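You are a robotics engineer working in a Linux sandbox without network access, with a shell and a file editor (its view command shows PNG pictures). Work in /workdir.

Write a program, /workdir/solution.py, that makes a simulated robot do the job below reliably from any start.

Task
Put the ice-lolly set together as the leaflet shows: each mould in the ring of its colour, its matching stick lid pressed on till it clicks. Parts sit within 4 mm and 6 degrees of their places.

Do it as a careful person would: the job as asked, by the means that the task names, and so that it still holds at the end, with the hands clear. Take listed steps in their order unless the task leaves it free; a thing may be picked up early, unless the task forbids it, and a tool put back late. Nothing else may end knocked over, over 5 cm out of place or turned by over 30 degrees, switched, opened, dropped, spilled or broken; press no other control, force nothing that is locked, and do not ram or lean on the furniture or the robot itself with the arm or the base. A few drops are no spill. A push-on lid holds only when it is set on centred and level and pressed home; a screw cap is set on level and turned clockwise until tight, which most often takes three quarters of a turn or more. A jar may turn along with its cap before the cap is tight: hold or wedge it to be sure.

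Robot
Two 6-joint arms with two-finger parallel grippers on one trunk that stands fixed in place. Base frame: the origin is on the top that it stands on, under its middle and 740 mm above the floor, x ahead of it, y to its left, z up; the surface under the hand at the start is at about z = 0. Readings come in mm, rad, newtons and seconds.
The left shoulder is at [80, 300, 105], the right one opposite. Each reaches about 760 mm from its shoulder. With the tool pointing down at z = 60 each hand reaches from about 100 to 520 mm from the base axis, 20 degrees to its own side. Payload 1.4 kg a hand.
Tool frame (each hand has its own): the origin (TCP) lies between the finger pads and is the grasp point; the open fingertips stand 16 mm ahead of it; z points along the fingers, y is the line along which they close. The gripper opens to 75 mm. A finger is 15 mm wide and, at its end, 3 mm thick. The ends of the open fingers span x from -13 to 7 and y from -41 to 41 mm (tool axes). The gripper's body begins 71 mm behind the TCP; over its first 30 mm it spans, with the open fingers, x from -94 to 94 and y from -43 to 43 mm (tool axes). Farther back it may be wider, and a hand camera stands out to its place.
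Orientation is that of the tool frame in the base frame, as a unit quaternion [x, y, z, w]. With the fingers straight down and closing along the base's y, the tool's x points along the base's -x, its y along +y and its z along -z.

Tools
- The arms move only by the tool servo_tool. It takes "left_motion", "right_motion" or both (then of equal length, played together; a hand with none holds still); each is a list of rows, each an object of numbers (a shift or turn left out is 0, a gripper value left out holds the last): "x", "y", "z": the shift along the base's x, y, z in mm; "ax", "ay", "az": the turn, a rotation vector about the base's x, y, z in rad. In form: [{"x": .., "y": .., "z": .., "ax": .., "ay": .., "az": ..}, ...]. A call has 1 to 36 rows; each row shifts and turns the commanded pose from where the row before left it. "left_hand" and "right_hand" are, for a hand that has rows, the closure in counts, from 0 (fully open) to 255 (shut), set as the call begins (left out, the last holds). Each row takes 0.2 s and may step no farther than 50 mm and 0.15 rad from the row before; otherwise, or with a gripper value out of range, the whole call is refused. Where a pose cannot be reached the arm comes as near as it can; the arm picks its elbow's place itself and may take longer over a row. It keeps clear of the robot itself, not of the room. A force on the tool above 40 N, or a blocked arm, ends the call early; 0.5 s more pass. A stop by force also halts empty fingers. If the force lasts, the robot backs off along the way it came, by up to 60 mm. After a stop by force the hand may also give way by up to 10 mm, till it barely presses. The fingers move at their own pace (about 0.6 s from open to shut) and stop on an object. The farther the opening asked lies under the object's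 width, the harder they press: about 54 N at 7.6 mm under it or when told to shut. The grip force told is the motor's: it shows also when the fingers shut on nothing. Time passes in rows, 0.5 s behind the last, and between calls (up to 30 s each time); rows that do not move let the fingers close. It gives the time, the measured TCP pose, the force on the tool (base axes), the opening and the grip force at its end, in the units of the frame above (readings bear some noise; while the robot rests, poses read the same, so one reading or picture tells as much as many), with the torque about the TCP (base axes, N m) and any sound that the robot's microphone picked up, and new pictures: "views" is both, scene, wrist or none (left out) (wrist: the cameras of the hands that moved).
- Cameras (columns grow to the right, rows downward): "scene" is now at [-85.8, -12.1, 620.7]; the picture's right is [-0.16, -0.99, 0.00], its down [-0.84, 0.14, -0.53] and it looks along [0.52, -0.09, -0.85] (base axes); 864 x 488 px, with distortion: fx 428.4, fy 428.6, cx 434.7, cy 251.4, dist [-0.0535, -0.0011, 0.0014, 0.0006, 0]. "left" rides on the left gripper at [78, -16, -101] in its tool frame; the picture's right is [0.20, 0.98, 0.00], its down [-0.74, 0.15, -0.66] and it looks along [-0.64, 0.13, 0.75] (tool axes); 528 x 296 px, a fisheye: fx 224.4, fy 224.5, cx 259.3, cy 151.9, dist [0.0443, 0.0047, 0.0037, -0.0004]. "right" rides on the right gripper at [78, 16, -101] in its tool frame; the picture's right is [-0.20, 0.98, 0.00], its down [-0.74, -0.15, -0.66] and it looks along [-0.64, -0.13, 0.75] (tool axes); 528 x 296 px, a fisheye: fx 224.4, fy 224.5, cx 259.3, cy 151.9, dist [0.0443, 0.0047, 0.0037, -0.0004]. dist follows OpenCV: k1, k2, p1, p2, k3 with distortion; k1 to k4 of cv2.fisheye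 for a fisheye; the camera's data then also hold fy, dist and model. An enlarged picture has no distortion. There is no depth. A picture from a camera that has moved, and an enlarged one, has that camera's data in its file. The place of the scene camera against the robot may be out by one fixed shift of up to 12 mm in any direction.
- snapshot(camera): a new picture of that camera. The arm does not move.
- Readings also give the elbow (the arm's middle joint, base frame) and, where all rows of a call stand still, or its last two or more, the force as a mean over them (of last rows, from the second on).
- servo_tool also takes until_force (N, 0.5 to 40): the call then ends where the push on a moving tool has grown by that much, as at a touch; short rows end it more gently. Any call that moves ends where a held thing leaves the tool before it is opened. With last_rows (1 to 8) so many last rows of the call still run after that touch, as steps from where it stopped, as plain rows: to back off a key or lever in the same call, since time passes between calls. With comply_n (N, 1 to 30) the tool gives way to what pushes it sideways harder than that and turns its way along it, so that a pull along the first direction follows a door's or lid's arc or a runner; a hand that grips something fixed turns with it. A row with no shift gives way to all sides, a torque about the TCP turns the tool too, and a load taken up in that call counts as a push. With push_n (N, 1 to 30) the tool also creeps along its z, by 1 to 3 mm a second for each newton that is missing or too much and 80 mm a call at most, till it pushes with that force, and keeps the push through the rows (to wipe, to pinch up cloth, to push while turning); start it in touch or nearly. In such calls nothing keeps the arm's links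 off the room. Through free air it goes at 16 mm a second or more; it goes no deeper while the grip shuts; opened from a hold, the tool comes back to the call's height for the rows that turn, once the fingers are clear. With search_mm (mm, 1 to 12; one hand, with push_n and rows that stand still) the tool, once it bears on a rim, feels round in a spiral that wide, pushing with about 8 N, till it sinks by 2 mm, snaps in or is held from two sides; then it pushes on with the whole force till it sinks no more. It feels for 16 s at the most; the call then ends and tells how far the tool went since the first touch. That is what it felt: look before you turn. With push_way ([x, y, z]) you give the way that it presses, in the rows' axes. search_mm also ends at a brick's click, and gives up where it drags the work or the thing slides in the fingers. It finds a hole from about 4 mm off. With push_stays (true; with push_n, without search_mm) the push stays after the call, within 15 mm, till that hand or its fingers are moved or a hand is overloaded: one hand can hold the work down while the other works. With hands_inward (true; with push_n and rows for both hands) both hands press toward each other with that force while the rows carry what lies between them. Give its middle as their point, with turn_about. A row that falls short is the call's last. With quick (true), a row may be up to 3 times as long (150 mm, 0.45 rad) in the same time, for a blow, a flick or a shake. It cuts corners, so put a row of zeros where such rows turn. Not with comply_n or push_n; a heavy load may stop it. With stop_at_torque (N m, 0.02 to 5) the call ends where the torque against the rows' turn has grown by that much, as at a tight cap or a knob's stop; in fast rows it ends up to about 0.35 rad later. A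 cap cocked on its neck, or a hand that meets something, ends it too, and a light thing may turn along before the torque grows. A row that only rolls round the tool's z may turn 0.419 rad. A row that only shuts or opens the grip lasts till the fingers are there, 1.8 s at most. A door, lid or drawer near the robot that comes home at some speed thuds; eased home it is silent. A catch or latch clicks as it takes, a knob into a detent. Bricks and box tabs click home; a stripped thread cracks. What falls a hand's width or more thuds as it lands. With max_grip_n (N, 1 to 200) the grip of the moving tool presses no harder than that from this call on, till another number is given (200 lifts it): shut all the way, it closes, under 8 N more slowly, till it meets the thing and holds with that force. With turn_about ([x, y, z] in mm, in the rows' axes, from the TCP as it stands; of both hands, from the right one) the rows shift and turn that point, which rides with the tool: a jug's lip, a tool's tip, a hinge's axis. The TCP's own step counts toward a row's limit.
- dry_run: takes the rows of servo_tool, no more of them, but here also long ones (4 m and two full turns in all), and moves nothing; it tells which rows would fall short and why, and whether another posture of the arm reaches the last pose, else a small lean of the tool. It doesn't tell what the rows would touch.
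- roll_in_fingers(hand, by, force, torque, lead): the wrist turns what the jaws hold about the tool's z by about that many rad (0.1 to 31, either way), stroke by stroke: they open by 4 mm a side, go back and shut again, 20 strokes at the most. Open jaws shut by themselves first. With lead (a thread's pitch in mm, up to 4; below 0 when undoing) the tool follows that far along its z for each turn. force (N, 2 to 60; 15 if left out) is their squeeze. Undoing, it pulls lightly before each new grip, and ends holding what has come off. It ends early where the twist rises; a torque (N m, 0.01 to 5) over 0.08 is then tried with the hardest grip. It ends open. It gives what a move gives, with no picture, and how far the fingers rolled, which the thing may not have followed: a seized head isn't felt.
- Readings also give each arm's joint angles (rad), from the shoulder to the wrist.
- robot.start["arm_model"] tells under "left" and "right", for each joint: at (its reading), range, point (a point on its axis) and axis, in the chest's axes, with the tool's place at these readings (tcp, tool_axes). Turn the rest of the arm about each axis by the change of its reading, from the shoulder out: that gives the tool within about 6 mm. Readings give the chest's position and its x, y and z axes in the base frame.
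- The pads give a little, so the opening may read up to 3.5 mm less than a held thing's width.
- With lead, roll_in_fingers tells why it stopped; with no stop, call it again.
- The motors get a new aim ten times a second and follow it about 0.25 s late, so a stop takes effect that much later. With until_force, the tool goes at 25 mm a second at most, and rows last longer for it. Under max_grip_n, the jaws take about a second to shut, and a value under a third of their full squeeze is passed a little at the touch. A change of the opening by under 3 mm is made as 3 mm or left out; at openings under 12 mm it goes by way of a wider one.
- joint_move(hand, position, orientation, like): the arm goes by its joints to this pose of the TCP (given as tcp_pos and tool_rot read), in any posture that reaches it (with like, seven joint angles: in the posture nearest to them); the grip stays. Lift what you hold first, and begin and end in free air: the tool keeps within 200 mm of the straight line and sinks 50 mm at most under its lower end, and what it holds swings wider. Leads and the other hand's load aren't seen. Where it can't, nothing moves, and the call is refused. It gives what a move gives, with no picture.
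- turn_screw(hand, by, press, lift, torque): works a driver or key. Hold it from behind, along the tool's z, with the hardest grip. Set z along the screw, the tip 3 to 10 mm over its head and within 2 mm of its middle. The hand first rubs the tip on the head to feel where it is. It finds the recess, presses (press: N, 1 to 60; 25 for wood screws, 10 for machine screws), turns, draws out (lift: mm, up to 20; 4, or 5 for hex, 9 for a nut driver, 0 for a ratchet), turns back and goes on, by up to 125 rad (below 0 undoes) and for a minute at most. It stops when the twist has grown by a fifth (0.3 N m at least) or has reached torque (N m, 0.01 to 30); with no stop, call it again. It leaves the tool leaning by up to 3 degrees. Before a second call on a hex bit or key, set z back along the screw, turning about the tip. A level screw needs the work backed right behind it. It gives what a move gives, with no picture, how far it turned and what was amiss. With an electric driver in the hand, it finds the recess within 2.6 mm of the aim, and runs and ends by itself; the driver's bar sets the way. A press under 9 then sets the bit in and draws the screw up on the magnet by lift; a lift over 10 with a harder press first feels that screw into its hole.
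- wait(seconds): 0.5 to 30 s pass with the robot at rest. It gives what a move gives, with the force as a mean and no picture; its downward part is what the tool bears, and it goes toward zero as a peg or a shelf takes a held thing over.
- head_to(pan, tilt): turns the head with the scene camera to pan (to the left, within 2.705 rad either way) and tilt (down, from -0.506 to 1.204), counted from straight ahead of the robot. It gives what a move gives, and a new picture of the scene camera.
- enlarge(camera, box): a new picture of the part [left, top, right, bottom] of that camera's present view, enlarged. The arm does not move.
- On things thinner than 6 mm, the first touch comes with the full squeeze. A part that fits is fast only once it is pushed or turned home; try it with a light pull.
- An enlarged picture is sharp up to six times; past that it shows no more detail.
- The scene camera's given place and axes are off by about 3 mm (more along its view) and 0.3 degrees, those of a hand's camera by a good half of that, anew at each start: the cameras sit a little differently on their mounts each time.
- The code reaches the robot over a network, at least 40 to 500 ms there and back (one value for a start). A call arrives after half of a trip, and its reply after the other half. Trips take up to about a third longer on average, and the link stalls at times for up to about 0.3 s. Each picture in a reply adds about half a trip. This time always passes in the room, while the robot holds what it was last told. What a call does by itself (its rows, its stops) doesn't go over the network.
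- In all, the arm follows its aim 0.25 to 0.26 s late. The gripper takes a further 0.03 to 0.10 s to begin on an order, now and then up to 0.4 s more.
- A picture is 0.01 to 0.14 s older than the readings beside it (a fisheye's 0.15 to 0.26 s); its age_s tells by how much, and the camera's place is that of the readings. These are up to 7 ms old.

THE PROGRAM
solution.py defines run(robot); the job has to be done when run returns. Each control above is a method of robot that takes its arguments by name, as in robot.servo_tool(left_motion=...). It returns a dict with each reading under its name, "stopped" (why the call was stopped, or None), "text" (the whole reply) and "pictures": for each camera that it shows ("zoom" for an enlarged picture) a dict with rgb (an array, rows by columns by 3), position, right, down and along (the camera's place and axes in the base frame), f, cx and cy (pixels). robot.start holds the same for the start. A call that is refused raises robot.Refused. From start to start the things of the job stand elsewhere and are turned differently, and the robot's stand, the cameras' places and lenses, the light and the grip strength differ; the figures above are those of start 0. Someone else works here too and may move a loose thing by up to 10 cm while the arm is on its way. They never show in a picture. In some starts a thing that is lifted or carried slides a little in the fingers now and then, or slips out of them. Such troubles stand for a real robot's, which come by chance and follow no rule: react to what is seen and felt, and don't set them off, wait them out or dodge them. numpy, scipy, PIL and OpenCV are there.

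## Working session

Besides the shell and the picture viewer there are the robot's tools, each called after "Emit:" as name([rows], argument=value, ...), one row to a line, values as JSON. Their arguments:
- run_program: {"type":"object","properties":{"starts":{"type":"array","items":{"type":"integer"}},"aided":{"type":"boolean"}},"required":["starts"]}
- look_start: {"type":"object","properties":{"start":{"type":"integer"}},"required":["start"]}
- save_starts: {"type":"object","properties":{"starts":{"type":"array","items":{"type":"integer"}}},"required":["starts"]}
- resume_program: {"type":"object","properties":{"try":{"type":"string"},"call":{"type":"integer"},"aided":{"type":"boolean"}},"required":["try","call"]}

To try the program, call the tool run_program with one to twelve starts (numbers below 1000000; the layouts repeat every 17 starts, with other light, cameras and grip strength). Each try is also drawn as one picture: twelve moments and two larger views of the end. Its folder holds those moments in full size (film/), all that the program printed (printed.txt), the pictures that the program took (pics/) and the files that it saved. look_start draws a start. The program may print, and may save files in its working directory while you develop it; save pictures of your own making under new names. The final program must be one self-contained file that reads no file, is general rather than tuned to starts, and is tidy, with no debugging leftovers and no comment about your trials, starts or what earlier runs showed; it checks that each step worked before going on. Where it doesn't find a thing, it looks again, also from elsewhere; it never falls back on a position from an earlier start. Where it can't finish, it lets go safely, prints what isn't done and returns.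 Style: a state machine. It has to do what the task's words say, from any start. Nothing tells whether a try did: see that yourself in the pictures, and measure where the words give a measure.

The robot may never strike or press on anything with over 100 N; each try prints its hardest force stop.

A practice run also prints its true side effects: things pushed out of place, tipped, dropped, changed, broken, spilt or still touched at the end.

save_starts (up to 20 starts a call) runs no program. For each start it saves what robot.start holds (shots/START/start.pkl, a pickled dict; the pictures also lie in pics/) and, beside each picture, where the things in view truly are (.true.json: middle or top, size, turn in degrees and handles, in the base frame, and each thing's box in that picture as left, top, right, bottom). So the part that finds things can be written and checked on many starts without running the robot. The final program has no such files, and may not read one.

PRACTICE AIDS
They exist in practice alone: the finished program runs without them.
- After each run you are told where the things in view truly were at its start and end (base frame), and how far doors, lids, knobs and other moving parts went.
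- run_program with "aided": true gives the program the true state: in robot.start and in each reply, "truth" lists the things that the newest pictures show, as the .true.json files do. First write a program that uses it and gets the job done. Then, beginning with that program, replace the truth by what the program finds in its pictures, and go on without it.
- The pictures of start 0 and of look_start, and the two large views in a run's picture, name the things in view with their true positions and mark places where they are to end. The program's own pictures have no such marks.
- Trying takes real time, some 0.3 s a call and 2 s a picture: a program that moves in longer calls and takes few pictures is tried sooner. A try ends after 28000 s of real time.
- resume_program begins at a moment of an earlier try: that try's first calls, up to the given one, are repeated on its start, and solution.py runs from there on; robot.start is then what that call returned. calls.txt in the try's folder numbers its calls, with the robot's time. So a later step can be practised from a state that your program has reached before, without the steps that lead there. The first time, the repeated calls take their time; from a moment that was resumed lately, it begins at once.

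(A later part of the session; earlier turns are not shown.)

View /workdir/v/chkA.png

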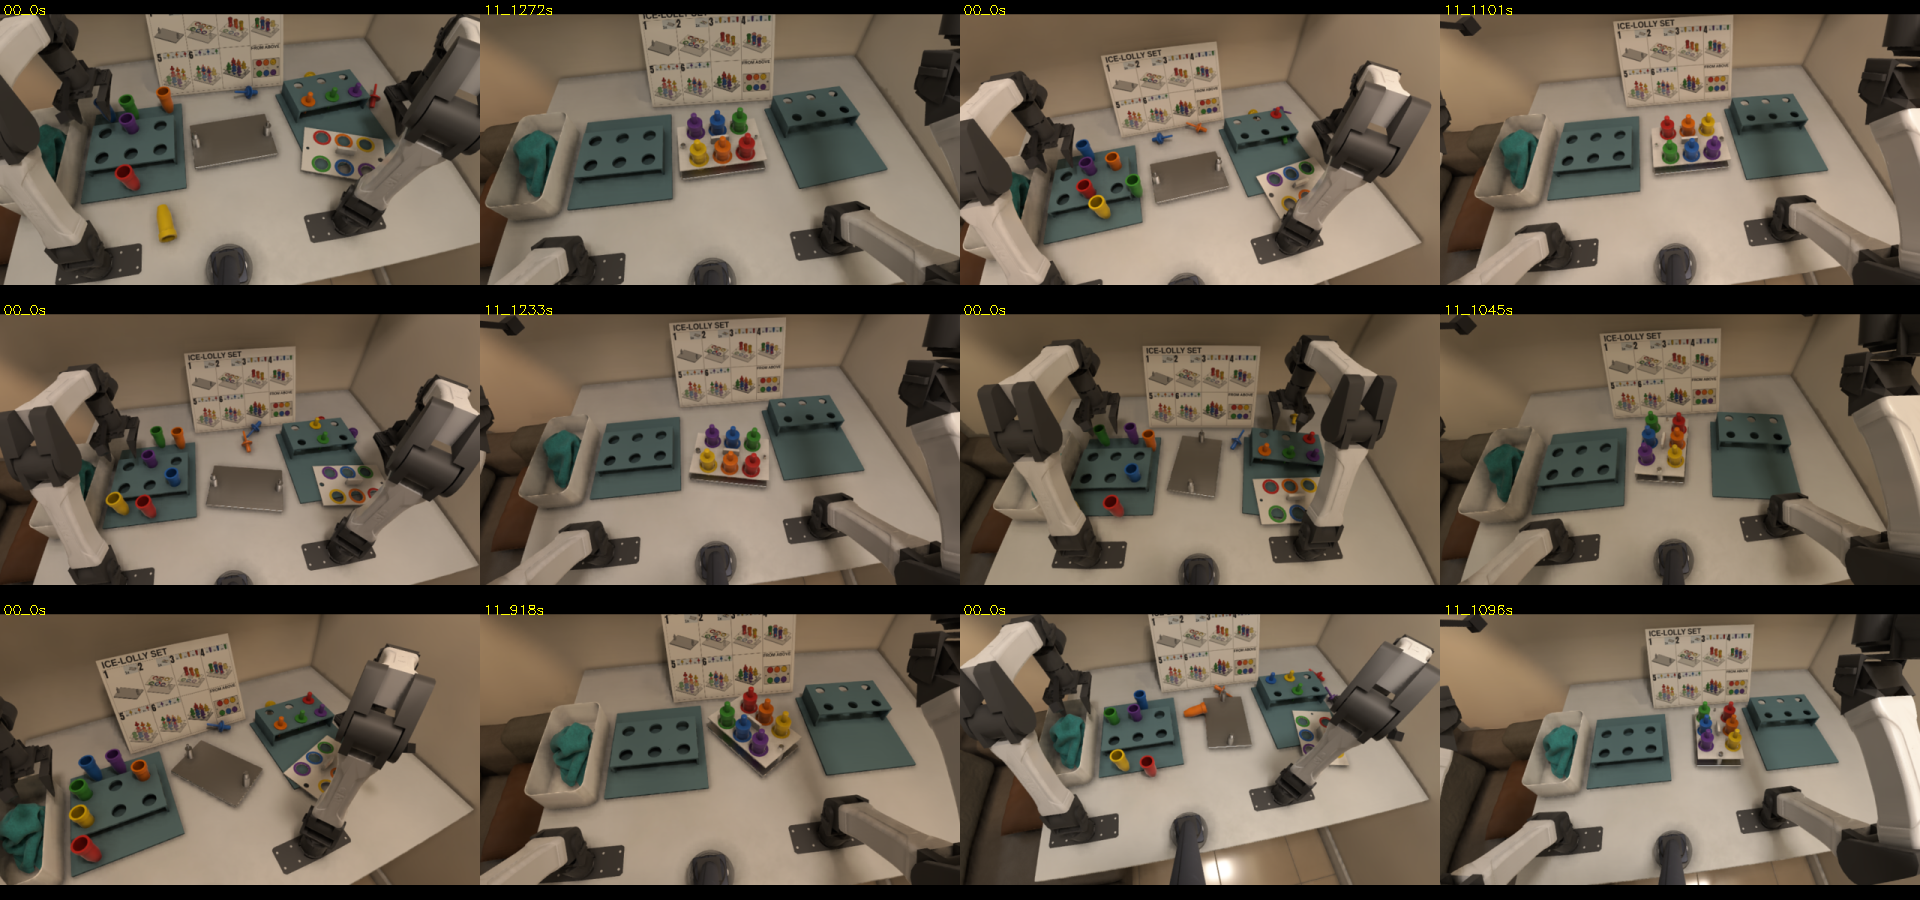

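View /workdir/v/chkB.png

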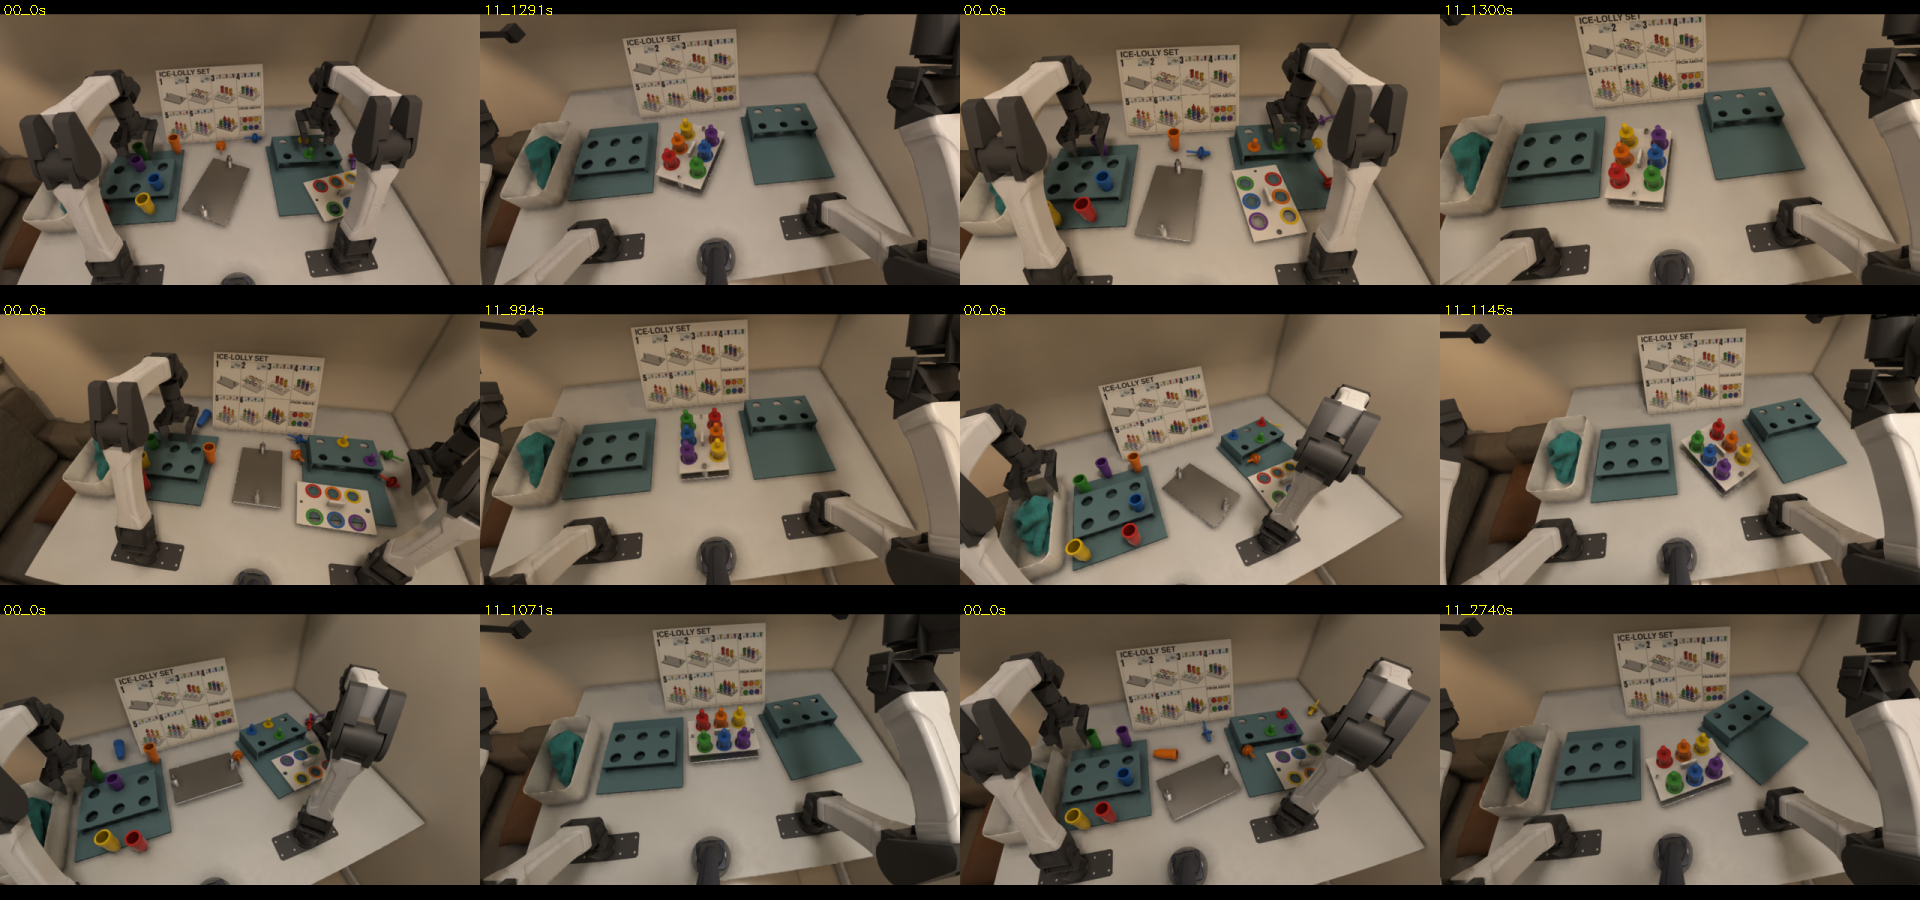

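```bash
cd /workdir && cat src/p6_planning.py
```

```text
# ---------------------------------------------------------------------------
# Planning ways through free space
# ---------------------------------------------------------------------------

RANDOM = np.random.default_rng(0)
NOTHING = np.zeros((0, 3))
PARK = np.array([0.0, -0.7, 1.9, -0.6, 0.0, 0.0])


def shortest_way(nodes, free):
    """The nodes on the shortest free way from the first joint vector to the second, or None."""
    lengths = norm((nodes[:, None] - nodes) * (400, 450, 350, 220, 170, 100)) + 20
    checked = set()
    for _ in range(200):
        before = dijkstra(lengths, indices=1, return_predecessors=True)[1]
        if before[0] < 0:
            break
        way = [0]
        while way[-1] != 1:
            way.append(before[way[-1]])
        for a, b in zip(way, way[1:]):
            if (a, b) not in checked and not free(np.linspace(nodes[a], nodes[b], 3 + int(lengths[a, b] / 12))).all():
                lengths[a, b] = lengths[b, a] = 0
                break
            checked.add((a, b))
        else:
            return nodes[way[1:]]
    return None


# The robot refuses to come nearer than this to its own mast, to its links and to a bar across each arm's foot.
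MAST_GUARD = (None, Round([(560, 64), (60, 64)]), MODELS["robot"][0][2])
FOOT_BAR = Box(ARM_BASE["left"] + (0, -69, 45), ARM_BASE["left"] + (0, 69, 45))
LINK_GUARD, FOOT_GUARD = 15.0, 45.0


class Space:
    """What one arm has to keep clear of."""

    def __init__(self, arm, members):
        self.arm, self.members, self.obstacles = arm, members, Obstacles(members)

    def plus(self, members):
        return Space(self.arm, self.members + members)

    def own_gaps(self, frames, points):
        return np.minimum(UPPER_LINK.distance(apply(inv(frames[1]), points)),
                          PEDESTAL.distance(apply(inv(frames[0]), points)))

    def gaps(self, q, opening, enough):
        """The least gap round the arm at each joint vector."""
        centres, radii, frames = self.arm.spheres(q, opening)
        hand, as_read = centres[:, len(LINKS):], apply(forward(self.arm.hand, q), self.arm.gripper_points(opening))
        as_read[..., 1] = np.abs(as_read[..., 1])
        own = np.minimum(self.own_gaps(frames, hand) - LINK_GUARD, FOOT_BAR.distance(as_read) - FOOT_GUARD)
        return np.minimum(self.obstacles.clearance(centres, radii, enough), (own - radii[len(LINKS):]).min(-1))

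    def load_gaps(self, q, load, enough):
        """The least gap round the points that the hand carries."""
        if len(load) == 0:
            return np.full(len(q), float(enough))
        frames = self.arm.frames(q)
        points = apply(frames[-1], load)
        return np.minimum(self.obstacles.clearance(points, 0.0, enough), self.own_gaps(frames, points).min(-1))

    def travel(self, goal, load=NOTHING, margin=25.0):
        """Corners of a way to a joint vector. Near both ends it may be as tight as the ends are."""
        arm = self.arm
        ends = np.array([arm.target, goal])
        probes = np.array([(0, 0, 0), (90, 0, -110), (-90, 0, -70)])

        def gaps(q):
            return np.minimum(self.gaps(q, arm.opening, margin), self.load_gaps(q, load, margin))

        end_gaps, end_points = gaps(ends), apply(arm.tool(ends), probes)
        end_gaps, least_room = np.minimum(end_gaps, 0.8 * end_gaps), min(0.0, arm.solve(arm.tool(ends))[1].min())

        def free(q):
            tools = arm.tool(q)
            away = norm(apply(tools, probes)[:, None] - end_points).min(-1)
            needed = np.minimum(share * margin, (end_gaps + 0.15 * share ** 2 * away).min(-1)) - 0.5
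            return (gaps(q) >= needed) & (arm.solve(tools)[1] > least_room - 1e-6)

        def inside(q):
            return np.clip(q, arm.low + 0.04, arm.high - 0.04)

        lifted = [inside(arm.solve(shifted(arm.tool(ends), height * EZ))[0]) for height in (30, 65, 110, 170)]
        raised = np.vstack([ends, *lifted, *(inside(ends - (0, turn, 0, 0, 0, 0)) for turn in (0.15, 0.4))])
        for share, spread in ((1.0, 0.0), (1.0, 0.25), (0.7, 0.12), (0.7, 0.5), (0.45, 0.12), (0.45, 0.35)):
            a, b = raised[RANDOM.integers(len(raised), size=(2, 160))]
            nodes = inside(a + RANDOM.uniform(0, 1, a.shape) ** 2 * (b - a) + RANDOM.normal(0, spread, a.shape))
            way = shortest_way(np.vstack([raised, nodes[free(nodes)][:35]]) if spread else raised, free)
            if way is not None:
                return way
        raise Trouble(f"the {arm.hand} arm finds no free way")

    def lookouts(self, points, margin):
        """Free postures, and how large (1 at 200 mm, 0 if not at all) each point shows to the hand's camera."""
        arm = self.arm
        q = RANDOM.uniform((-1.4, -0.8, 0.8, -0.3, -1.1, -1.9), (1.4, 1.2, 2.5, 1.45, 1.1, 1.9), (40000, 6))
        tools = arm.tool(q)
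        keep = (tools[:, 2, 3] > 60) & (tools[:, 2, 3] < 330) & (tools[:, 2, 2] < -0.2)
        q, cameras = q[keep], arm.camera(q[keep])
        x, y, z = np.moveaxis(apply(inv(cameras), points), -1, 0)
        beside_gripper = y < -0.1 * z
        seen = (np.abs(x) < 1.2 * z) & (y > -0.68 * z) & beside_gripper & (z > 140) & (z < 400)
        size = seen * 200 / np.maximum(norm(np.stack([x, y, z], -1)), 170)
        keep = np.argsort(-size.sum(1))[:900]
        keep = keep[(self.gaps(q[keep], OPEN, margin) >= margin) & (arm.solve(arm.tool(q[keep]))[1] > 0.05)]
        q, size, eyes = q[keep], size[keep], cameras[keep, :3, 3]
        rows, columns = np.nonzero(size)
        line = points[columns, None] + unit(eyes[rows] - points[columns])[:, None] * np.arange(10, 140, 6.0)[:, None]
        size[rows, columns] *= self.obstacles.clearance(line, 0.0, 3.0) >= 3
        return q, size


# ---------------------------------------------------------------------------
# Planning how to take a part and how to put it down
# ---------------------------------------------------------------------------

# Where a part may be held: height along its axis, width, and how much less sure that hold is.
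HOLDS = {"mould": ((-7, 42, 0.0), (-36, 36, 0.3)),
         "lid": ((16, 16, 0.0), (22, 16, 0.0), (28, 16, 0.2), (1, 43, 0.7), (-28, 8, 0.5)),
         "plate": ((20, 8, 0.0), (23, 8, 0.2))}
SPARE_OPENING = 14.0
SIDES = spin(2, np.arange(24) * np.pi / 12)


class Grips:
    """Tool poses in a part's frame, with the part's width there and the risk of each."""

    def __init__(self, poses, widths, risks):
        self.poses, self.widths, self.risks = np.array(poses), np.array(widths, float), np.array(risks, float)
        self.lean = np.arctan2(-self.poses[:, 2, 0], -self.poses[:, 2, 2])


def all_grips(arm, kind):
    """The grips at which the gripper touches the part only with its pads. A lean above 0 has the camera low."""
    part = Thing(kind, HERE)
    flips, depths = ((0.0,), (0, 5, 9)) if part.shape else ((0.0, np.pi), (0,))
    leans = rad(np.arange(-157.5, 160, 7.5 if kind != "mould" else 15) - (7.5 if kind == "mould" else 0))
    rows = [(spin(2, flip) @ pose(height * EZ) @ spin(1, np.pi - lean) @ pose(-depth * EZ),
             width, risk + (depth / 13) ** 2)
            for (height, width, risk), flip, depth, lean in product(HOLDS[kind], flips, depths, leans)]
    poses, widths, risks = (np.array(column) for column in zip(*rows))
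    body = Obstacles(part.placed())
    gaps = [body.clearance(apply(poses, arm.gripper_points(widths + spare)), arm.gripper[:, 3], 5.0)
            for spare in (4, SPARE_OPENING)]
    keep = np.minimum(*gaps) > 1.6
    return Grips(poses[keep], widths[keep], risks[keep])


def seating_risks(kind, grips):
    """How much each grip adds to the risk of seating the part. Seen from straight above, a part hides its seat."""
    risks = ((grips.lean - rad(30)) / rad(55 if kind == "lid" else 80)) ** 2
    risks += 3.0 * (np.abs(grips.lean + rad(37)) < rad(20)) * (kind != "plate")
    return np.where((grips.widths == 16) | (kind != "lid"), risks, np.inf)


def crowding(gap, room):
    """The risk of a pose that leaves the arm that gap (mm) and its joints that room (rad)."""
    return (3.5 / (np.maximum(gap, 0.5) + 1)) ** 2 + 30 * np.maximum(0.5 - gap, 0) + (0.07 / room) ** 2


class Stance:
    """A tool pose on a part, with the corners of the ways out of it for the empty and the loaded hand.

    With a stroke, the fingers do not close: one of them rolls the part along through those shifts.
    """

    def __init__(self, space, part, part_T, tool, width, least_opening, stroke=None):
        self.space, self.arm, self.part_T, self.tool = space, space.arm, part_T, tool
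        self.width, self.least_opening, self.stroke = width, least_opening, stroke
        self.around = space.plus(part.placed(part_T))
        self.empty = way_out(self.around, tool, least_opening, NOTHING, False)
        if stroke:
            self.loaded = self.empty and way_out(space, shifted(tool, stroke[-1]), width, NOTHING, False)
        else:
            load, upright = apply(inv(tool) @ part_T, part.skin()), part_T[2, 2] > 0.93
            self.loaded = self.empty and way_out(space, tool, width, load, upright)

    def __bool__(self):
        return bool(self.loaded)

    def opening(self):
        """The opening that leaves the fingers as far from other things as from the part."""
        q, _ = along(self.arm, self.tool, self.empty)
        extras = [extra for extra in (18, 12, 6) if self.around.gaps(q, self.least_opening + extra, 2.0).min() > 1.5
                  and self.space.gaps(q, self.least_opening + extra, 15.0).min() >= extra / 2 + 3 and not self.stroke]
        return self.least_opening + max(extras, default=0)

    def is_free(self):
        q, room = along(self.arm, self.tool, self.empty)
        return room.min() > 0.005 and self.space.gaps(q, self.arm.opening, 2.0).min() > -1.5


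class Place:
    """A part at one pose, with the risk of every grip from every side for one arm."""

    def __init__(self, space, part, T, grips, wanted=True):
        self.space, self.part, self.T, self.grips, self.stances = space, part, T, grips, {}
        arm = space.arm
        self.tools = T @ (SIDES if part.shape else SIDES[:1]) @ grips.poses[:, None]
        self.risks = np.full(self.tools.shape[:2], np.inf)
        low = apply(self.tools, arm.gripper[arm.gripper[:, 3] > 16, :3])[..., 2].min(-1)
        grip, side = np.nonzero((low > 18) & np.reshape(wanted, (-1, 1)))
        q, room = arm.solve(self.tools[grip, side])
        grip, side, q, room = (column[room > 0.03] for column in (grip, side, q, room))
        if len(q):
            gap = space.gaps(q, grips.widths[grip] + SPARE_OPENING, 15.0)
            self.risks[grip, side] = np.where(gap > 0.5, crowding(gap, room), np.inf)

    def stance(self, grip):
        """The best side for a grip if it has ways out; if not, that side is struck off."""
        side = self.risks[grip].argmin()
        if (grip, side) not in self.stances:
            tool, width = self.tools[grip, side], self.grips.widths[grip]
            self.stances[grip, side] = Stance(self.space, self.part, self.T, tool, width, width + SPARE_OPENING)
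        if not self.stances[grip, side]:
            self.risks[grip, side] = np.inf
        return self.stances[grip, side]


def along(arm, tool, way):
    """Solves the arm's joints for a tool that is shifted through the corners of a way."""
    shifts = np.vstack([dots(a, b, 7.0) for a, b in zip([0 * EZ] + way, way)])
    return arm.solve(shifted(np.tile(tool, (len(shifts), 1, 1)), shifts))


def way_out(space, tool, opening, load, upright):
    """Shifts of the tool that lead into free space and are nowhere much tighter than the start."""
    back = -tool[:3, 2]
    turns = np.arctan2(back[1], back[0]) + np.array(sorted(range(-7, 9), key=abs)) * np.pi / 8
    level = np.c_[np.cos(turns), np.sin(turns), 0 * turns]
    if upright:
        ways = [[height * EZ] for height in (34, 50, 66, 82, 98)]
    elif len(load):
        ways = [[30 * EZ], [8 * EZ, 8 * EZ + 40 * back], [55 * EZ], [16 * EZ]]
        ways += [[up * EZ, 3 * EZ + d * way, 18 * EZ + d * way]
                 for up in (3, 0) for d in (25, 40, 60, 90) for way in level]
    else:
        ways = [[d * unit(back + up * EZ)] for d in (55, 75, 40) for up in (0, 1, 100)]
        ways += [[d * back, d * back + 35 * EZ] for d in (20, 45)]
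        ways += [[up * EZ, up * EZ + d * way, up * EZ + d * way + 25 * back]
                 for up in (4, 0) for d in (30, 60) for way in level]
    for way in ways:
        q, room = along(space.arm, tool, way)
        if room.min() > 0.02:
            gaps = space.gaps(q, opening, 15.0)
            if gaps.min() > min(gaps[0] - 0.3 * abs(gaps[0]), 4.0) and gaps[-1] >= (8 if len(load) else 14):
                gaps = space.load_gaps(q, load, 15.0)
                may_be_in_hole = upright and way[-1][2] < 60 and np.ptp(load, axis=0).max() < 150
                if (upright or gaps.min() > min(gaps[0], 0.0) - 0.7) and gaps[-1] > (12.5 if may_be_in_hole else 6):
                    return way
    return None


# Stretches of a part by which it may be worked out of a tight place: two heights along its axis, its width
# there, and how far (rad) the fingers' closing line may slant along the axis.
STRETCHES = {"mould": ((-10, -4, 42, 0.35), (-52, -22, 36, 0.45), (-82, -73, 29, 0.45)), "plate": (),
             "lid": ((-46, -16, 8, 0.6), (12, 31, 16, 0.6), (1, 3, 43, 0.25))}
RESTS = {"mould": [resting_pose("mould", 0, 0)] * 3 + [resting_pose("mould", 86.3, 0)], "plate": [pose(6 * EZ)],
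         "lid": [resting_pose("lid", 71, 0), resting_pose("lid", 112.4, 0)]}
STROKE, HOOK = 40.0, 10.0       # how far a finger draws a part along, and how deep it should reach behind it


def improved(rate, limits, strides):
    """Random trials within limits, each bettered in ever smaller steps. rate gives their risks and more."""
    low, high = np.array(limits, float).T
    best = RANDOM.uniform(low, high, (12000, len(low)))
    best = best[np.argsort(rate(*best.T)[0])[:16]]
    for scale in np.geomspace(1.5, 0.1, 24):
        changes = RANDOM.normal(0, scale, (20,) + best.shape) * strides * (np.arange(20) > 0)[:, None, None]
        trials = np.clip(best + changes, low, high)
        best = trials[rate(*trials.reshape(-1, len(low)).T)[0].reshape(20, -1).argmin(0), np.arange(len(best))]
    return zip(*rate(*best.T))


def passage_risks(arm, stations):
    """The risk of each trial, given its stations: the space, the tool's pose and the opening at each."""
    solved = [arm.solve(tools) for _, tools, _ in stations]
    room = np.min([room for _, room in solved], 0)
    risks, good = np.full(len(room), np.inf), np.flatnonzero(room > 0.03)
    if len(good):
        gaps = [space.gaps(q[good], openings[good], 15.0) for (space, _, openings), (q, _) in zip(stations, solved)]
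        risks[good] = crowding(np.min(gaps, 0), room[good])
    return risks


def pinches(space, part, low, high, width, leeway):
    """Rough holds on a stretch of a part, each as its risk and what makes up its stance."""
    arm, around, body = space.arm, space.plus(part.placed()), Obstacles(Thing(part.kind, HERE).placed())

    def rate(height, side, skew, lean, depth, spare):
        def grips(slant):
            poses = spin(2, side) @ shifted(spin(0, slant) @ spin(1, lean), height[:, None] * EZ)
            return shifted(poses, -depth[:, None] * poses[:, :3, 2])

        tools = part.T @ grips(skew * leeway)
        risks = passage_risks(arm, [(around, tools, width + spare), (space, tools, width + spare / 2),
                                    (space, tools, width + 0 * spare), (space, tools @ pose(-40 * EZ), width + spare)])
        good = np.isfinite(risks)
        shut = body.clearance(apply(grips(0.0)[good], arm.gripper_points(width + 4.0)), arm.gripper[:, 3], 1.6)
        risks[good] += 30 * (1.6 - shut)
        return risks + skew ** 2 + (depth / 13) ** 2, tools, width + spare

    limits = ((low, high), (-4, 4), (-1, 1), (-4, 4), (-3, 11), (6, 34))
    return [(risk, space, tool, width, opening)
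            for risk, tool, opening in improved(rate, limits, (2, 0.1, 0.2, 0.1, 2, 3))]


def rolled(part, height, distance):
    """The pose of a lying part that is pressed down at a height along its axis and rolled that far there.

    It rolls as a cone does, round the point where its axis meets the ground.
    """
    rest = min(RESTS[part.kind], key=lambda T: apply(T, height * EZ)[2])
    T, apex = spin(2, np.arctan2(part.T[1, 2], part.T[0, 2])) @ rest, -rest[2, 3] / rest[2, 2]
    T = shifted(T, np.r_[(part.T - T)[:2, 3], part.shape.lowest(part.T)[2]])
    return turned(T, distance / (height - apex) * EZ, apply(T, apex * EZ))


def strokes(space, part, way, low, high, width):
    """Strokes that hook a finger over a stretch of a lying part and draw it along a level way, given as for pinches."""
    arm, around, pressed = space.arm, space.plus(part.placed()), rolled(part, (low + high) / 2, 0.0)

    def rate(height, beyond, above, hook, turn, pitch, roll, across):
        spot, opening = height[:, None] * EZ, np.abs(across)
        tools = spin(2, np.arctan2(-way[1], -way[0]) + turn) @ spin(1, np.pi / 2 + pitch) @ spin(2, roll)
        onward = (beyond / np.cos(turn))[:, None] * unit(tools[:, :3, 2] * (1, 1, 0))
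        tip = apply(part.T, spot) + onward + above[:, None] * EZ
        tools = shifted(tools, tip - 14 * tools[:, :3, 2] - across[:, None] / 2 * tools[:, :3, 1])
        dip = np.minimum(apply(pressed, spot) + (width / 2 - hook[:, None]) - tip, 0) * EZ
        stroke = np.stack([dip, dip + STROKE * way, 0 * dip + STROKE * way], 1)
        shifts = [share * dip for share in (0.25, 0.5, 0.75, 1)] + [dip + STROKE / 2 * way, stroke[:, 1], stroke[:, 2]]
        risks = (passage_risks(arm, [(around, tools @ pose(-back * EZ), opening) for back in (0, 10, 22, 40)])
                 + passage_risks(arm, [(space, shifted(tools, shift), opening) for shift in shifts]))
        risks += ((HOOK - hook) / 3) ** 2 + ((width / 2 + 3) / beyond) ** 2 + turn ** 2 / 2
        return risks, tools, opening, stroke

    limits = ((low, high), (5, 18 + width / 2), (0, 16 + width / 2), (3, HOOK), (-1.2, 1.2), (0.2, 1.2), (-4, 4),
              (-OPEN, OPEN))
    return [(risk, space, tool, opening, opening, list(stroke))
            for risk, tool, opening, stroke in improved(rate, limits, (2, 2, 2, 1, 0.1, 0.05, 0.1, 5))]


def squared(hold):
    """How a round part lies in the hand once the pads have turned it square to them."""
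    axis, origin = hold[:3, 2], hold[:3, 3]
    square = axis * ((0, 1, 0) if abs(axis[1]) > 0.7 else (1, 0, 1))
    return turned(hold, turn_from_to(axis, square), origin + ((6 * EZ - origin) @ axis) * axis)


class Move:
    """One carry of a part: where it is taken and, if that is settled, where it is put."""

    def __init__(self, risk, take, put):
        self.risk, self.take, self.put = risk, take, put


def best_move(starts, ends, limit, seating=False):
    """The least risky carry between two places, each given for both arms."""
    extras = [seating_risks(end.part.kind, end.grips) if seating else 0.0 for end in ends]
    for _ in range(60):
        totals = [start.risks.min(1) + end.risks.min(1) + start.grips.risks + extra
                  for start, end, extra in zip(starts, ends, extras)]
        k = int(np.argmin([total.min() for total in totals]))
        grip = totals[k].argmin()
        if not totals[k][grip] < limit:
            break
        take = starts[k].stance(grip)
        put = take and ends[k].stance(grip)
        if put:
            return Move(totals[k][grip], take, put)
    return None


def free_spots(part, things, keep_off, eye):
    """Poses on the table or a board, well clear of everything and in sight of the scene camera.

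    They keep away from the table's edges and the arms' feet, where a part that falls is hard to get back.
    """
    faces = [thing.placed()[0] for thing in things if thing.kind in ("table", "mould rack", "lid rack")]
    others = Obstacles([member for member in members_of(things, part) + keep_off
                        if all(member[1] is not face for _, face, _ in faces)])
    skin, rests = part.skin(14.0), RESTS[part.kind]
    middle = np.flatnonzero(norm(skin[:, :2]) < (np.inf if part.shape else 25))
    column = skin if part.shape else np.vstack([skin + height * EZ for height in (0, 20, 40)])
    for x, y, yaw in RANDOM.uniform((130, -640, 0), (560, 400, 2 * np.pi), (6000, 3)):
        if min(norm(base - (x, y, 0)) for base in ARM_BASE.values()) < 150:
            continue
        T = flat_pose(x, y, 0, yaw) @ rests[RANDOM.integers(len(rests))]
        table, *boards = [np.max(np.abs(apply(inv(F) @ T, skin) - face.middle)[:, :2] - face.half[:2], 1)
                          for _, face, F in faces]
        if table.max() < -60 and all(beyond[middle].max() < -10 or beyond.min() > 10 for beyond in boards):
            T = shifted(T, BOARD_TOP * any(beyond.min() < 0 for beyond in boards) * EZ)
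            sight_line = part.middle(T) + np.outer(np.arange(30, 200, 8.0), unit(eye - part.middle(T)))
            if (others.clearance(apply(T, column), 0.0, 25.0) >= (25 if part.shape else 12)
                    and others.clearance(sight_line, 0.0, 12.0) >= 12):
                yield T


REGRIP_RISK, GOOD_RISK, POOR_RISK, DEAD_END_RISK, WORST_RISK = 1.2, 2.5, 3.5, 9.0, 16.0


class Planner:
    """Chooses the next carry of a part, given everything on the table."""

    def __init__(self, arms, things):
        self.arms, self.things = arms, things
        self.grips = {(arm, kind): all_grips(arm, kind) for arm in arms for kind in HOLDS}
        self.eye = None
        self.failed = []

    def space(self, arm, *without):
        other_arm = [member for other in self.arms if other is not arm for member in other.members()]
        return Space(arm, members_of(self.things, *without) + other_arm + [MAST_GUARD])

    def places(self, part, T, also=(), wanted=(True, True)):
        places = [Place(self.space(arm, part).plus(list(also)), part, T, self.grips[arm, part.kind], some)
                  for arm, some in zip(self.arms, wanted)]
        for place in places:
            place.risks += self.distrust(place.tools)
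        return places

    def distrust(self, tools):
        """The added risk of tool poses like those with which a part could not be taken or seated."""
        palms = tools[..., :3, :] @ (0, 0, -60, 1)
        return sum(2.0 * (norm(palms - apply(tool, -60 * EZ)) < 25) for tool in self.failed)

    def to_seat(self, part, seat, limit):
        """The carry to the seat or, if that is much safer, to a spot from which the seat is easily reached.

        The limit is for the risk of getting the part from where it is.
        """
        starts, ends = self.places(part, part.T), self.places(part, seat)
        direct = best_move(starts, ends, WORST_RISK, seating=True)
        if direct and direct.risk < GOOD_RISK:
            return direct
        risk = self.pick_risk(part)
        rough = risk > POOR_RISK and self.extricate(part, min(risk - REGRIP_RISK, limit))
        if rough or risk >= limit:
            return rough
        return self.aside(part, seat, [], direct.risk - REGRIP_RISK if direct else WORST_RISK) or direct

    def rolling_ways(self, part, low, high):
        """The ways along which a stretch of a lying part can be drawn, each with the risk of taking it afterwards.

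        A part that comes free only after a second stroke counts too.
        """
        others = Obstacles(members_of(self.things, part))
        for sign in (1, -1) if abs(part.T[2, 2]) < 0.7 else ():
            poses = np.array([rolled(part, (low + high) / 2, sign * STROKE * k / 5) for k in range(9)])
            gaps = others.clearance(apply(poses, part.skin()), 0.0, 1.0)
            risks = [self.pick_risk(part, T=poses[k]) + further for k, further in ((4, 0.0), (8, POOR_RISK))
                     if gaps[:k + 1].min() > min(gaps[0], 0.0) - 1.5]
            yield sign * unit(np.cross(EZ, part.T[:3, 2])), min(risks, default=np.inf)

    def extricate(self, part, limit):
        """A rough hold or a stroke with which a part can be got out of a tight place."""
        spaces, stretches = [self.space(arm, part) for arm in self.arms], STRETCHES[part.kind]
        trials = [trial for space, stretch in product(spaces, stretches) for trial in pinches(space, part, *stretch)]
        trials += [(risk + onward / 2, *how) for low, high, width, _ in stretches if width < 40
                   for way, onward in self.rolling_ways(part, low, high) if onward < limit
                   for space in spaces for risk, *how in strokes(space, part, way, low, high, width)]
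        trials = [(risk + self.distrust(tool), space, tool, *rest) for risk, space, tool, *rest in trials]
        for risk, space, *how in sorted(trials, key=lambda trial: trial[0]):
            take = risk < limit and Stance(space, part, part.T, *how)
            if take:
                return Move(risk, take, None)
        return None

    def aside(self, part, seat, keep_off, limit=WORST_RISK):
        """The carry to a free spot for which the risk of this and the following carry is least."""
        starts, ends = self.places(part, part.T), self.places(part, seat)
        if not best_move(starts, starts, 2 * limit):
            return None
        wanted = [np.isfinite(np.minimum(a.risks.min(1), b.risks.min(1))) for a, b in zip(starts, ends)]
        best = None
        for count, T in enumerate(free_spots(part, self.things, keep_off, self.eye)):
            if count > (200 if limit > DEAD_END_RISK or not best else 70 if limit > GOOD_RISK else 0):
                break
            spots = self.places(part, T, keep_off, wanted)
            second = best_move(spots, ends, min(limit, DEAD_END_RISK), seating=True)
            onward = second.risk if second else DEAD_END_RISK
            first = onward < limit and best_move(starts, spots, limit - onward)
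            if first:
                best, limit = first, first.risk + onward
        return best

    def pick_risk(self, part, also=(), T=None):
        places = self.places(part, part.T if T is None else T, also)
        move = best_move(places, places, WORST_RISK)
        return move.risk if move else np.inf

    def stance_for(self, arm, part, hold, width, T, limit):
        """How the arm can put down at a pose a part that it holds in that way."""
        places = [Place(self.space(arm, part), part, T, Grips([inv(hold)], [width], [0.0]))]
        move = best_move(places, places, 2 * limit)
        return move and move.put

    def set_down(self, arm, part, hold, width, seat):
        """Where the arm can lay down the part in its hand, if need be from a small height, to take it again."""
        spots, ends = list(islice(free_spots(part, self.things, [], self.eye), 300)), self.places(part, seat)
        best, least = None, np.inf
        for height, limit in ((0, GOOD_RISK), (4, GOOD_RISK), (10, WORST_RISK)):
            for T in spots:
                put = self.stance_for(arm, part, hold, width, shifted(T, height * EZ), limit)
                if put:
                    second = best_move(self.places(part, T), ends, DEAD_END_RISK, seating=True)
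                    onward = second.risk if second else DEAD_END_RISK + min(self.pick_risk(part, T=T), WORST_RISK)
                    risk = height / 4 + onward
                    if risk < least:
                        best, least = put, risk
                if least < GOOD_RISK + height / 4:
                    return best
        return best
```

```bash
cd /workdir && sed -n 1,380p src/p7_job.py
```

```text
# ---------------------------------------------------------------------------
# The job
# ---------------------------------------------------------------------------

# The leaflet's steps, each a kind of part and the colours that it may take in any order.
STEPS = [("plate", (None,))] + [(kind, row) for kind in ("mould", "lid") for row in (COLOURS[:3], COLOURS[3:])]
PARTS = [(kind, colour) for kind, colours in STEPS for colour in colours]
RACKS = (("mould rack", 1), ("lid rack", -1))
PRESS_FORCES = (7, 13, 18, 24, 30)
HEAD = {"pan": -0.12, "tilt": 0.97}
HEAD_ASIDE = ({"pan": -0.9, "tilt": 1.05}, {"pan": 0.75, "tilt": 1.05})
IN_HAND = (4, 4, 4, 0.15, 0.15, 0.15)
LEVEL = (4, 4, 2, 0.004, 0.004, 0.02)
STILL = (4, 4, 2, 0.004, 0.004, 0.06)
WHOLE_SET = (4, 4, 3, 0.004, 0.004, 0.006)
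IN_RING = (0.7, 0.7, 1.0, 0.2, 0.2, 0.02)
PARTLY, PLAINLY = 0.18, 0.4     # the shares of an outline that have to fit a half hidden and a free part
RING_DEPTH = 44.0       # how far under its mouth a seated mould passes through its ring
EMPTY_GAP = 3.5         # fingers that have shut further than this hold nothing
SQUASH = 0.88           # the share of its width that is left of a lid which gives in the grip
MOST_TROUBLES, MOST_LOOKS, MOST_CARRIES = 45, 14, 15
WINDING_UP = 8          # further troubles that are borne while the hands are emptied and parked


def carried(tool, old, new, round_part):
    """The tool pose that follows a part from one pose to another; a round part's turn about its axis is left out."""
    turn = turn_from_to(old[:3, 2], new[:3, 2]) if round_part else rotvec(new @ inv(old))
    return shifted(turned(tool, turn, old[:3, 3]), new[:3, 3] - old[:3, 3])


def extent(members, margin):
    """Points that bound the members with a margin."""
    corners = np.vstack([points for _, shape, T in members for points in shape.corners(T, 8)])
    return np.vstack([corners + margin * way for way in np.vstack([np.eye(3), -np.eye(3)])])


class Job:
    """The state machine. Each state is a method that returns the next one."""

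    def __init__(self, robot):
        self.robot = robot
        self.arms = [Arm(robot, hand) for hand in HANDS]
        self.things = [Thing("robot", HERE)]
        self.planner = Planner(self.arms, self.things)
        self.white = self.lens = None
        self.level = HERE
        self.part = self.seat = self.arm = self.take = self.put = self.hold = None
        self.to_seat = False
        self.had_plate = False      # the plate has been seated on the stand
        self.audit_due = False      # parts of the set may have been disturbed since they were measured
        self.clicked = set()        # the colours whose lids have clicked home
        self.way_back = []          # tool poses that lead the working hand back into free space
        self.visited = []           # postures from which a hand has looked since the last carry
        self.unseen = NOTHING       # places where a missing part may still be
        self.troubles = self.searches = self.retries = 0
        self.carries = dict.fromkeys(PARTS, 0)

    def run(self, state):
        while state:
            try:
                state = state()
            except Exception as trouble:
                print(f"{state.__name__}: {trouble}")
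                self.troubles += 1
                state = self.recover if self.troubles < MOST_TROUBLES + WINDING_UP else self.report

    # What is known

    def known(self, kind, colour=None):
        return next((thing for thing in self.things if (thing.kind, thing.colour) == (kind, colour)), None)

    def note(self, thing):
        if thing:
            self.things[:] = [other for other in self.things if other.name != thing.name] + [thing]

    def seat_of(self, kind, colour):
        plate = self.known("plate")
        on_plate = kind != "plate" and plate and plate.seated
        plate_T = plate.T if on_plate else self.known("stand").T @ pose(PLATE_TOP * EZ)
        return plate_T if kind == "plate" else plate_T @ pose((*RINGS[colour], MOULD_TOP - PLATE_TOP))

    def in_ring(self, part):
        """Whether a mould, open or closed, is in its ring, upright or not."""
        plate = self.known("plate")
        return (bool(plate) and plate.seated and (part.kind == "mould" or part.colour in self.clicked)
                and alike(part.T, self.seat_of("mould", part.colour), 25, 0.45))

    def on_posts(self, T):
        """Whether the plate in that pose lies on the stand's posts, as it can only with the pins in its holes."""
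        near = self.known("stand") and np.all(np.less(apart(self.seat_of("plate", None), T), (8, 0.1)))
        return bool(self.had_plate or near) and abs(T[2, 3] - PLATE_TOP) < 4.5 and T[2, 2] > 0.999

    def set_before(self, last):
        """The members of the set as it will stand up to the end of that part's step, without the part."""
        count = 1 + next(k for k, (kind, colours) in enumerate(STEPS) if kind == last.kind and last.colour in colours)
        return members_of([Thing(kind, self.seat_of(kind, colour), colour) for kind, colours in STEPS[:count]
                           for colour in colours if (kind, colour) != (last.kind, last.colour)])

    def undone(self):
        return [name for name in PARTS if not (self.known(*name) and self.known(*name).seated)]

    def loose(self):
        """The parts that are still to be seated and have not been given up, in the leaflet's order."""
        return [self.known(*name) for name in self.undone() if self.known(*name) and self.carries[name] < MOST_CARRIES]

    def next_step(self):
        undone = self.undone()
        ready = [part for part in self.loose()
                 if {"plate": None, "mould": PARTS[0], "lid": ("mould", part.colour)}[part.kind] not in undone]
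        steps = ([part for part in ready if part.kind == kind and part.colour in colours] for kind, colours in STEPS)
        return next(filter(None, steps), [])

    # Moving and looking

    def go(self, arm, q, margin=25.0):
        holding = arm is self.arm and self.hold is not None
        load = apply(self.hold, self.part.skin()) if holding else NOTHING
        arm.sweep(self.planner.space(arm, self.part if holding else None).travel(q, load, margin))
        if holding:
            self.part.T = arm.tool() @ self.hold

    def park(self, keep=None):
        for arm in self.arms:
            if arm is not keep and norm(arm.target - PARK) > 0.2:
                self.go(arm, PARK)
                arm.anchor()

    def look_toward(self, points):
        """Takes a hand to a new posture that shows it the most of the points. Tells which hand and which points."""
        choices = []
        for arm in self.arms:
            q, sizes = self.planner.space(arm).lookouts(points, 30.0)
            novelty = np.min([np.ones(len(q))] + [norm(arm.camera(q)[:, :3, 3] - eye) / 150 for eye in self.visited], 0)
            choices += zip(sizes.sum(1) * novelty, [arm] * len(q), q, sizes > 0)
        _, arm, q, seen = max(choices, key=lambda choice: choice[0], default=(0, None, None, [False]))
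        if not np.any(seen):
            return None, seen
        self.park(keep=arm)
        self.go(arm, q, 30.0)
        self.visited.append(arm.camera()[:3, 3])
        return arm, seen

    def hidden_places(self):
        """Points just over the table that the scene camera does not see well."""
        points = np.array(list(product(np.arange(20, 780, 40), np.arange(-780, 640, 40), [28.0])))
        obstacles = Obstacles(members_of(self.things) + [member for arm in self.arms for member in arm.members()])
        points = points[obstacles.clearance(points[:, None], 0.0, 12.0) >= 12]
        lines = np.moveaxis(np.linspace(points, self.planner.eye, 50)[1:-12], 0, 1)
        return points[(obstacles.clearance(lines, 0.0, 10.0) < 10) | ~self.lens.shows(self.lens.project(points), 10)]

    def scene_view(self, picture):
        return View(picture, self.white, self.level @ camera_pose(picture))

    def scene_close_up(self, points):
        pixels = self.lens.project(points)
        half = np.clip((np.ptp(pixels, axis=0) / (16, 9)).max() * np.array([8, 4.5]), (96, 54), self.lens.size / 2)
        middle = np.clip((pixels.min(0) + pixels.max(0)) / 2, half, self.lens.size - half)
        box = [int(n) for n in np.r_[middle - half, middle + half]]
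        return self.scene_view(self.robot.enlarge(camera="scene", box=box)["pictures"]["zoom"])

    def mosaic(self):
        width, height = self.lens.size
        tile = np.array([304, 171])
        corners = product(np.linspace(0, width - tile[0], 3), np.linspace(0, height - tile[1], 3))
        boxes = [[int(n) for n in (*corner, *(corner + tile))] for corner in corners]
        tiles = [self.robot.enlarge(camera="scene", box=box)["pictures"]["zoom"] for box in boxes]
        return self.scene_view(stitch(tiles))

    def assess(self, thing, view, slack, reach=12.0, least=PARTLY):
        """The pose at which the view shows a thing that is expected nearby, and how well (0 if not well enough)."""
        others, floor = [other for other in self.things if other is not thing], -np.inf
        if thing.colour in self.clicked:
            thing = Thing("closed mould", thing.T, thing.colour)
            others = [other for other in others if other.colour != thing.colour]
        plate = self.known("plate")
        over_plate = plate and plate.seated and np.all(np.abs(apply(inv(plate.T), thing.middle())[:2]) < (110, 70))
        if thing.shape and over_plate:
            floor = PLATE_TOP       # the steel below mirrors the part
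        fit = fit_thing(thing, view, slack, reach, others, floor, -RING_DEPTH * (slack is IN_RING))
        if fit.count < max(30, 0.3 * np.sum(fit.gap > -3)) or fit.share < least:
            return fit.T, 0.0
        if not thing.shape:
            return fit.T, fit.share
        sight = Sight(view, self.things, halo=int(3 * view.focal[0] / norm(thing.middle() - view.T[:3, 3])))
        shown, missing = sight.agreement(Thing(thing.kind, fit.T), view.mask(thing.colour))
        return fit.T, (missing < 0.3 * shown) * (shown - 2 * missing) * (0.3 + 0.7 * fit.share)

    def measured(self, thing, view, slack, reach=12.0, least=PARTLY):
        T, merit = self.assess(thing, view, slack, reach, least)
        return T if merit > 0 else None

    def likeliest(self, thing, view, trials, least=PARTLY):
        """The best of several fits, each given as a pose to begin from, its slack, its reach and its weight."""
        before, results = thing.T, []
        for thing.T, slack, reach, weight in trials:
            T, merit = self.assess(thing, view, slack, reach, least)
            results.append((weight * merit, T))
        thing.T = before
        merit, T = max(results, key=lambda result: result[0])
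        return T if merit > 0 else None

    def presumed(self, thing, view):
        """The pose of a thing that could not be measured, if the view does not speak against it."""
        if not Sight(view, self.things, halo=10).confirms(thing):
            raise Trouble(f"the {thing.name} is not where it was")
        return thing.T

    def found_again(self, part, view):
        """The pose of a loose part that does not fit where it was expected, looked for in all of the view."""
        sight = Sight(view, [thing for thing in self.things if thing is not part])
        found = part.shape and part.colour not in self.clicked and sight.find_parts(part.colour, [part.kind])
        return found[0].T if found else self.presumed(part, view)

    def locate(self, thing, view, slack, within=np.inf):
        T = self.measured(thing, view, slack)
        return T if T is not None and apart(T, thing.T)[0] < within else self.presumed(thing, view)

    def ring_in(self, view):
        """The present part's seat, as the view shows the plate."""
        plate = self.known("plate")
        return self.locate(plate, view, LEVEL) @ inv(plate.T) @ self.seat

    def mouth_in(self, view, mould):
        """A seated mould's pose as a hand's view shows it.

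        From close beside it, its glossy rim mirrors its neighbours, so the whole set is fitted instead.
        """
        T = self.locate(mould, view, LEVEL, within=8 + 3 * self.retries)
        if view.T[2, 3] > MOULD_TOP + 38:
            return T
        members = members_of([Thing("closed mould" if thing.colour in self.clicked else "mould", thing.T, thing.colour)
                              for thing in self.things if thing.kind == "mould" and thing.seated])
        outlines = outlines_near(members, view, 8, self.part.placed(), PLATE_TOP + 3)
        body = [(colour, shape, inv(mould.T) @ T) for colour, shape, T in members]
        return fit_body(body, mould.T, outlines, WHOLE_SET, (5, 3, 2, 1.5, 1.2, 1, 1)).T

    def judge(self, part, view):
        """Measures a part in a view of the scene camera and notes if it is seated. Tells if it was made out."""
        plate, upright = self.known("plate"), self.in_ring(part)
        if upright:
            T = self.measured(plate, view, LEVEL)
            plate.T = plate.T if T is None else pose(T[:3, 3] * (1, 1, 0) + PLATE_TOP * EZ, yaw_of(T) * EZ)
            part.T = self.seat_of(part.kind, part.colour)
        T = self.measured(part, view, IN_RING, 21) if upright else self.measured(part, view, NEARBY, least=PLAINLY)
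        if T is None:
            return False
        if part is plate:
            part.seated = self.on_posts(T)
            self.had_plate |= part.seated
        else:
            part.seated = upright and alike(part.T, T, 4.0, rad(3.5 if part.colour in self.clicked else 4.5))
        part.T, part.sure = part.T if upright and part.seated else T, True
        self.join(part)
        return True

    def join(self, part):
        """Keeps a lid that has clicked home and its mould together."""
        if part.colour in self.clicked:
            for kind, seated in (("lid", part.seated), ("mould", self.in_ring(part))):
                other = self.known(kind, part.colour) or Thing(kind, part.T, part.colour)
                other.T, other.seated = part.T, seated
                self.note(other)

    def look_for_plate(self, view):
        """Finds the plate if it is not known. On the posts it hides the stand, but tells where that is."""
        plate = None if self.known("plate") else find_plate(view)
        self.note(plate)
        if plate and self.on_posts(plate.T):
            plate.seated = self.had_plate = True
            self.note(Thing("stand", flat_pose(*plate.T[:2, 3], 0, yaw_of(plate.T))))

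    def find_missing(self, view):
        """Finds the things that are not known, and returns the parts among them."""
        before = list(self.things)
        self.look_for_plate(view)
        if not self.known("stand"):
            self.note(find_stand(view))
            held = self.held()
            if self.known("stand"):     # parts may rest on it otherwise than was thought
                self.things[:] = [thing for thing in self.things if thing is held or not self.crowds_set(thing, 5)]
        sight = Sight(view, self.things)
        for colour in COLOURS:
            kinds = KINDS[:1] if colour in self.clicked else KINDS
            for part in sight.find_parts(colour, [kind for kind in kinds if not self.known(kind, colour)]):
                self.note(part)
                self.join(part)
        return [thing for thing in self.things if thing not in before and thing.shape]

    def take_stock(self, view):
        """Forgets what the view contradicts and finds what is missing."""
        furniture = [find_leaflet(view), find_basket(view), *(find_rack(view, *rack) for rack in RACKS)]
        certain = furniture + [self.held()]
        for thing in certain:
            self.note(thing)
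        self.look_for_plate(view)
        stand = self.known("stand")
        if stand and is_bare(stand, self.things):
            fit = fit_stand(view, stand.T)
            stand.T = fit.T if fit.count > 80 else stand.T
        sight = Sight(view, self.things)
        self.things[:] = [thing for thing in self.things if thing in certain or sight.confirms(thing)]
        for colour in self.clicked:
            if not all(self.known(kind, colour) for kind in KINDS):
                self.things[:] = [thing for thing in self.things if thing.colour != colour]
        if self.part in self.things and not (self.part.sure or self.held() or self.judge(self.part, view)):
            self.things.remove(self.part)
        for part in self.find_missing(view):
            if self.in_ring(part):
                self.judge(part, view)

    def held(self):
        """The part in the hand, if any. One that has left the fingers is forgotten."""
        if self.hold is not None and self.arm.gap < EMPTY_GAP:
            self.things.remove(self.part)
            self.hold = None
        return None if self.hold is None else self.part

    def measure_hold(self, also=(), must=True):
        """Finds how the part lies in the hand, where it may have slid, and returns the view."""
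        arm, part = self.arm, self.part
        if not self.held():
            raise Trouble(f"the {part.name} is no longer in the hand")
        part.T = arm.tool() @ self.hold
        view = arm.look_closely(extent(part.placed() + list(also), 10))
        squashed = part.kind == "lid" and arm.gap < self.take.width - 2.2
        T = self.likeliest(part, view.stretched(arm.tool(), 1 / SQUASH) if squashed else view,
                           [(arm.tool() @ spin(1, turn) @ self.hold, IN_HAND, reach, weight)
                            for turn, reach, weight in ((0, 8, 1.15), (0, 21, 1), (0.3, 21, 1), (-0.3, 21, 1))])
        if T is not None:
            part.T, self.hold = T, inv(arm.tool()) @ T
        elif must:
            raise Trouble(f"the {part.name} cannot be made out in the hand")
        return view

    def bring(self, T, height, **options):
        """Moves the held part to that height over a pose. Tells if it touched something."""
        tool = self.arm.tool(self.arm.target)
        touched = self.arm.glide(carried(tool, tool @ self.hold, shifted(T, height * EZ), self.part.shape), **options)
        self.part.T = self.arm.tool() @ self.hold
        return touched

    def hover(self, T, height):
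        self.bring(T, height)
        self.arm.settle()
        self.part.T = self.arm.tool() @ self.hold

    def lower(self, T, height, leeway, **options):
        """Lowers the held part to that height over a pose and makes sure that it has not landed on something."""
        self.bring(T, height, **options)
        short = self.part.T[:3, 3] - T[:3, 3] - height * EZ
        if short[2] > leeway or norm(short[:2]) > 8:
            raise Trouble(f"the {self.part.name} did not go down into its place")

    # Choosing a carry

    def adopt(self, part, plan):
        """Makes a carry of a part the present one, if the plan finds one."""
        seat = self.seat_of(part.kind, part.colour)
        move = plan(seat)
        if move:
            self.part, self.seat, self.take, self.put, self.arm = part, seat, move.take, move.put, move.take.arm
            self.to_seat, self.retries, self.visited = bool(move.put) and move.put.part_T is seat, 0, []
            self.carries[part.kind, part.colour] += 1
        return move

    def adopt_step(self, step, limit):
        """Adopts a carry that brings one of the step's parts to its seat, or nearer to it."""
        return any(self.adopt(part, lambda seat: self.planner.to_seat(part, seat, limit)) for part in step)

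    def crowds_set(self, part, distance=110.0):
        """Whether any of a mould or lid is within that distance of the stand, seen from above."""
        spots = apply(part.T, part.skin(14.0)) * (1, 1, 0) + 8 * EZ if part.shape else NOTHING
        return len(spots) and Obstacles(self.known("stand").placed()[:1]).clearance(spots, 0.0, distance) < distance

    def clear_way(self, step):
        """Adopts a carry that moves a later part away before the growing set shuts it in."""
        planner = self.planner
        for part in self.loose():
```

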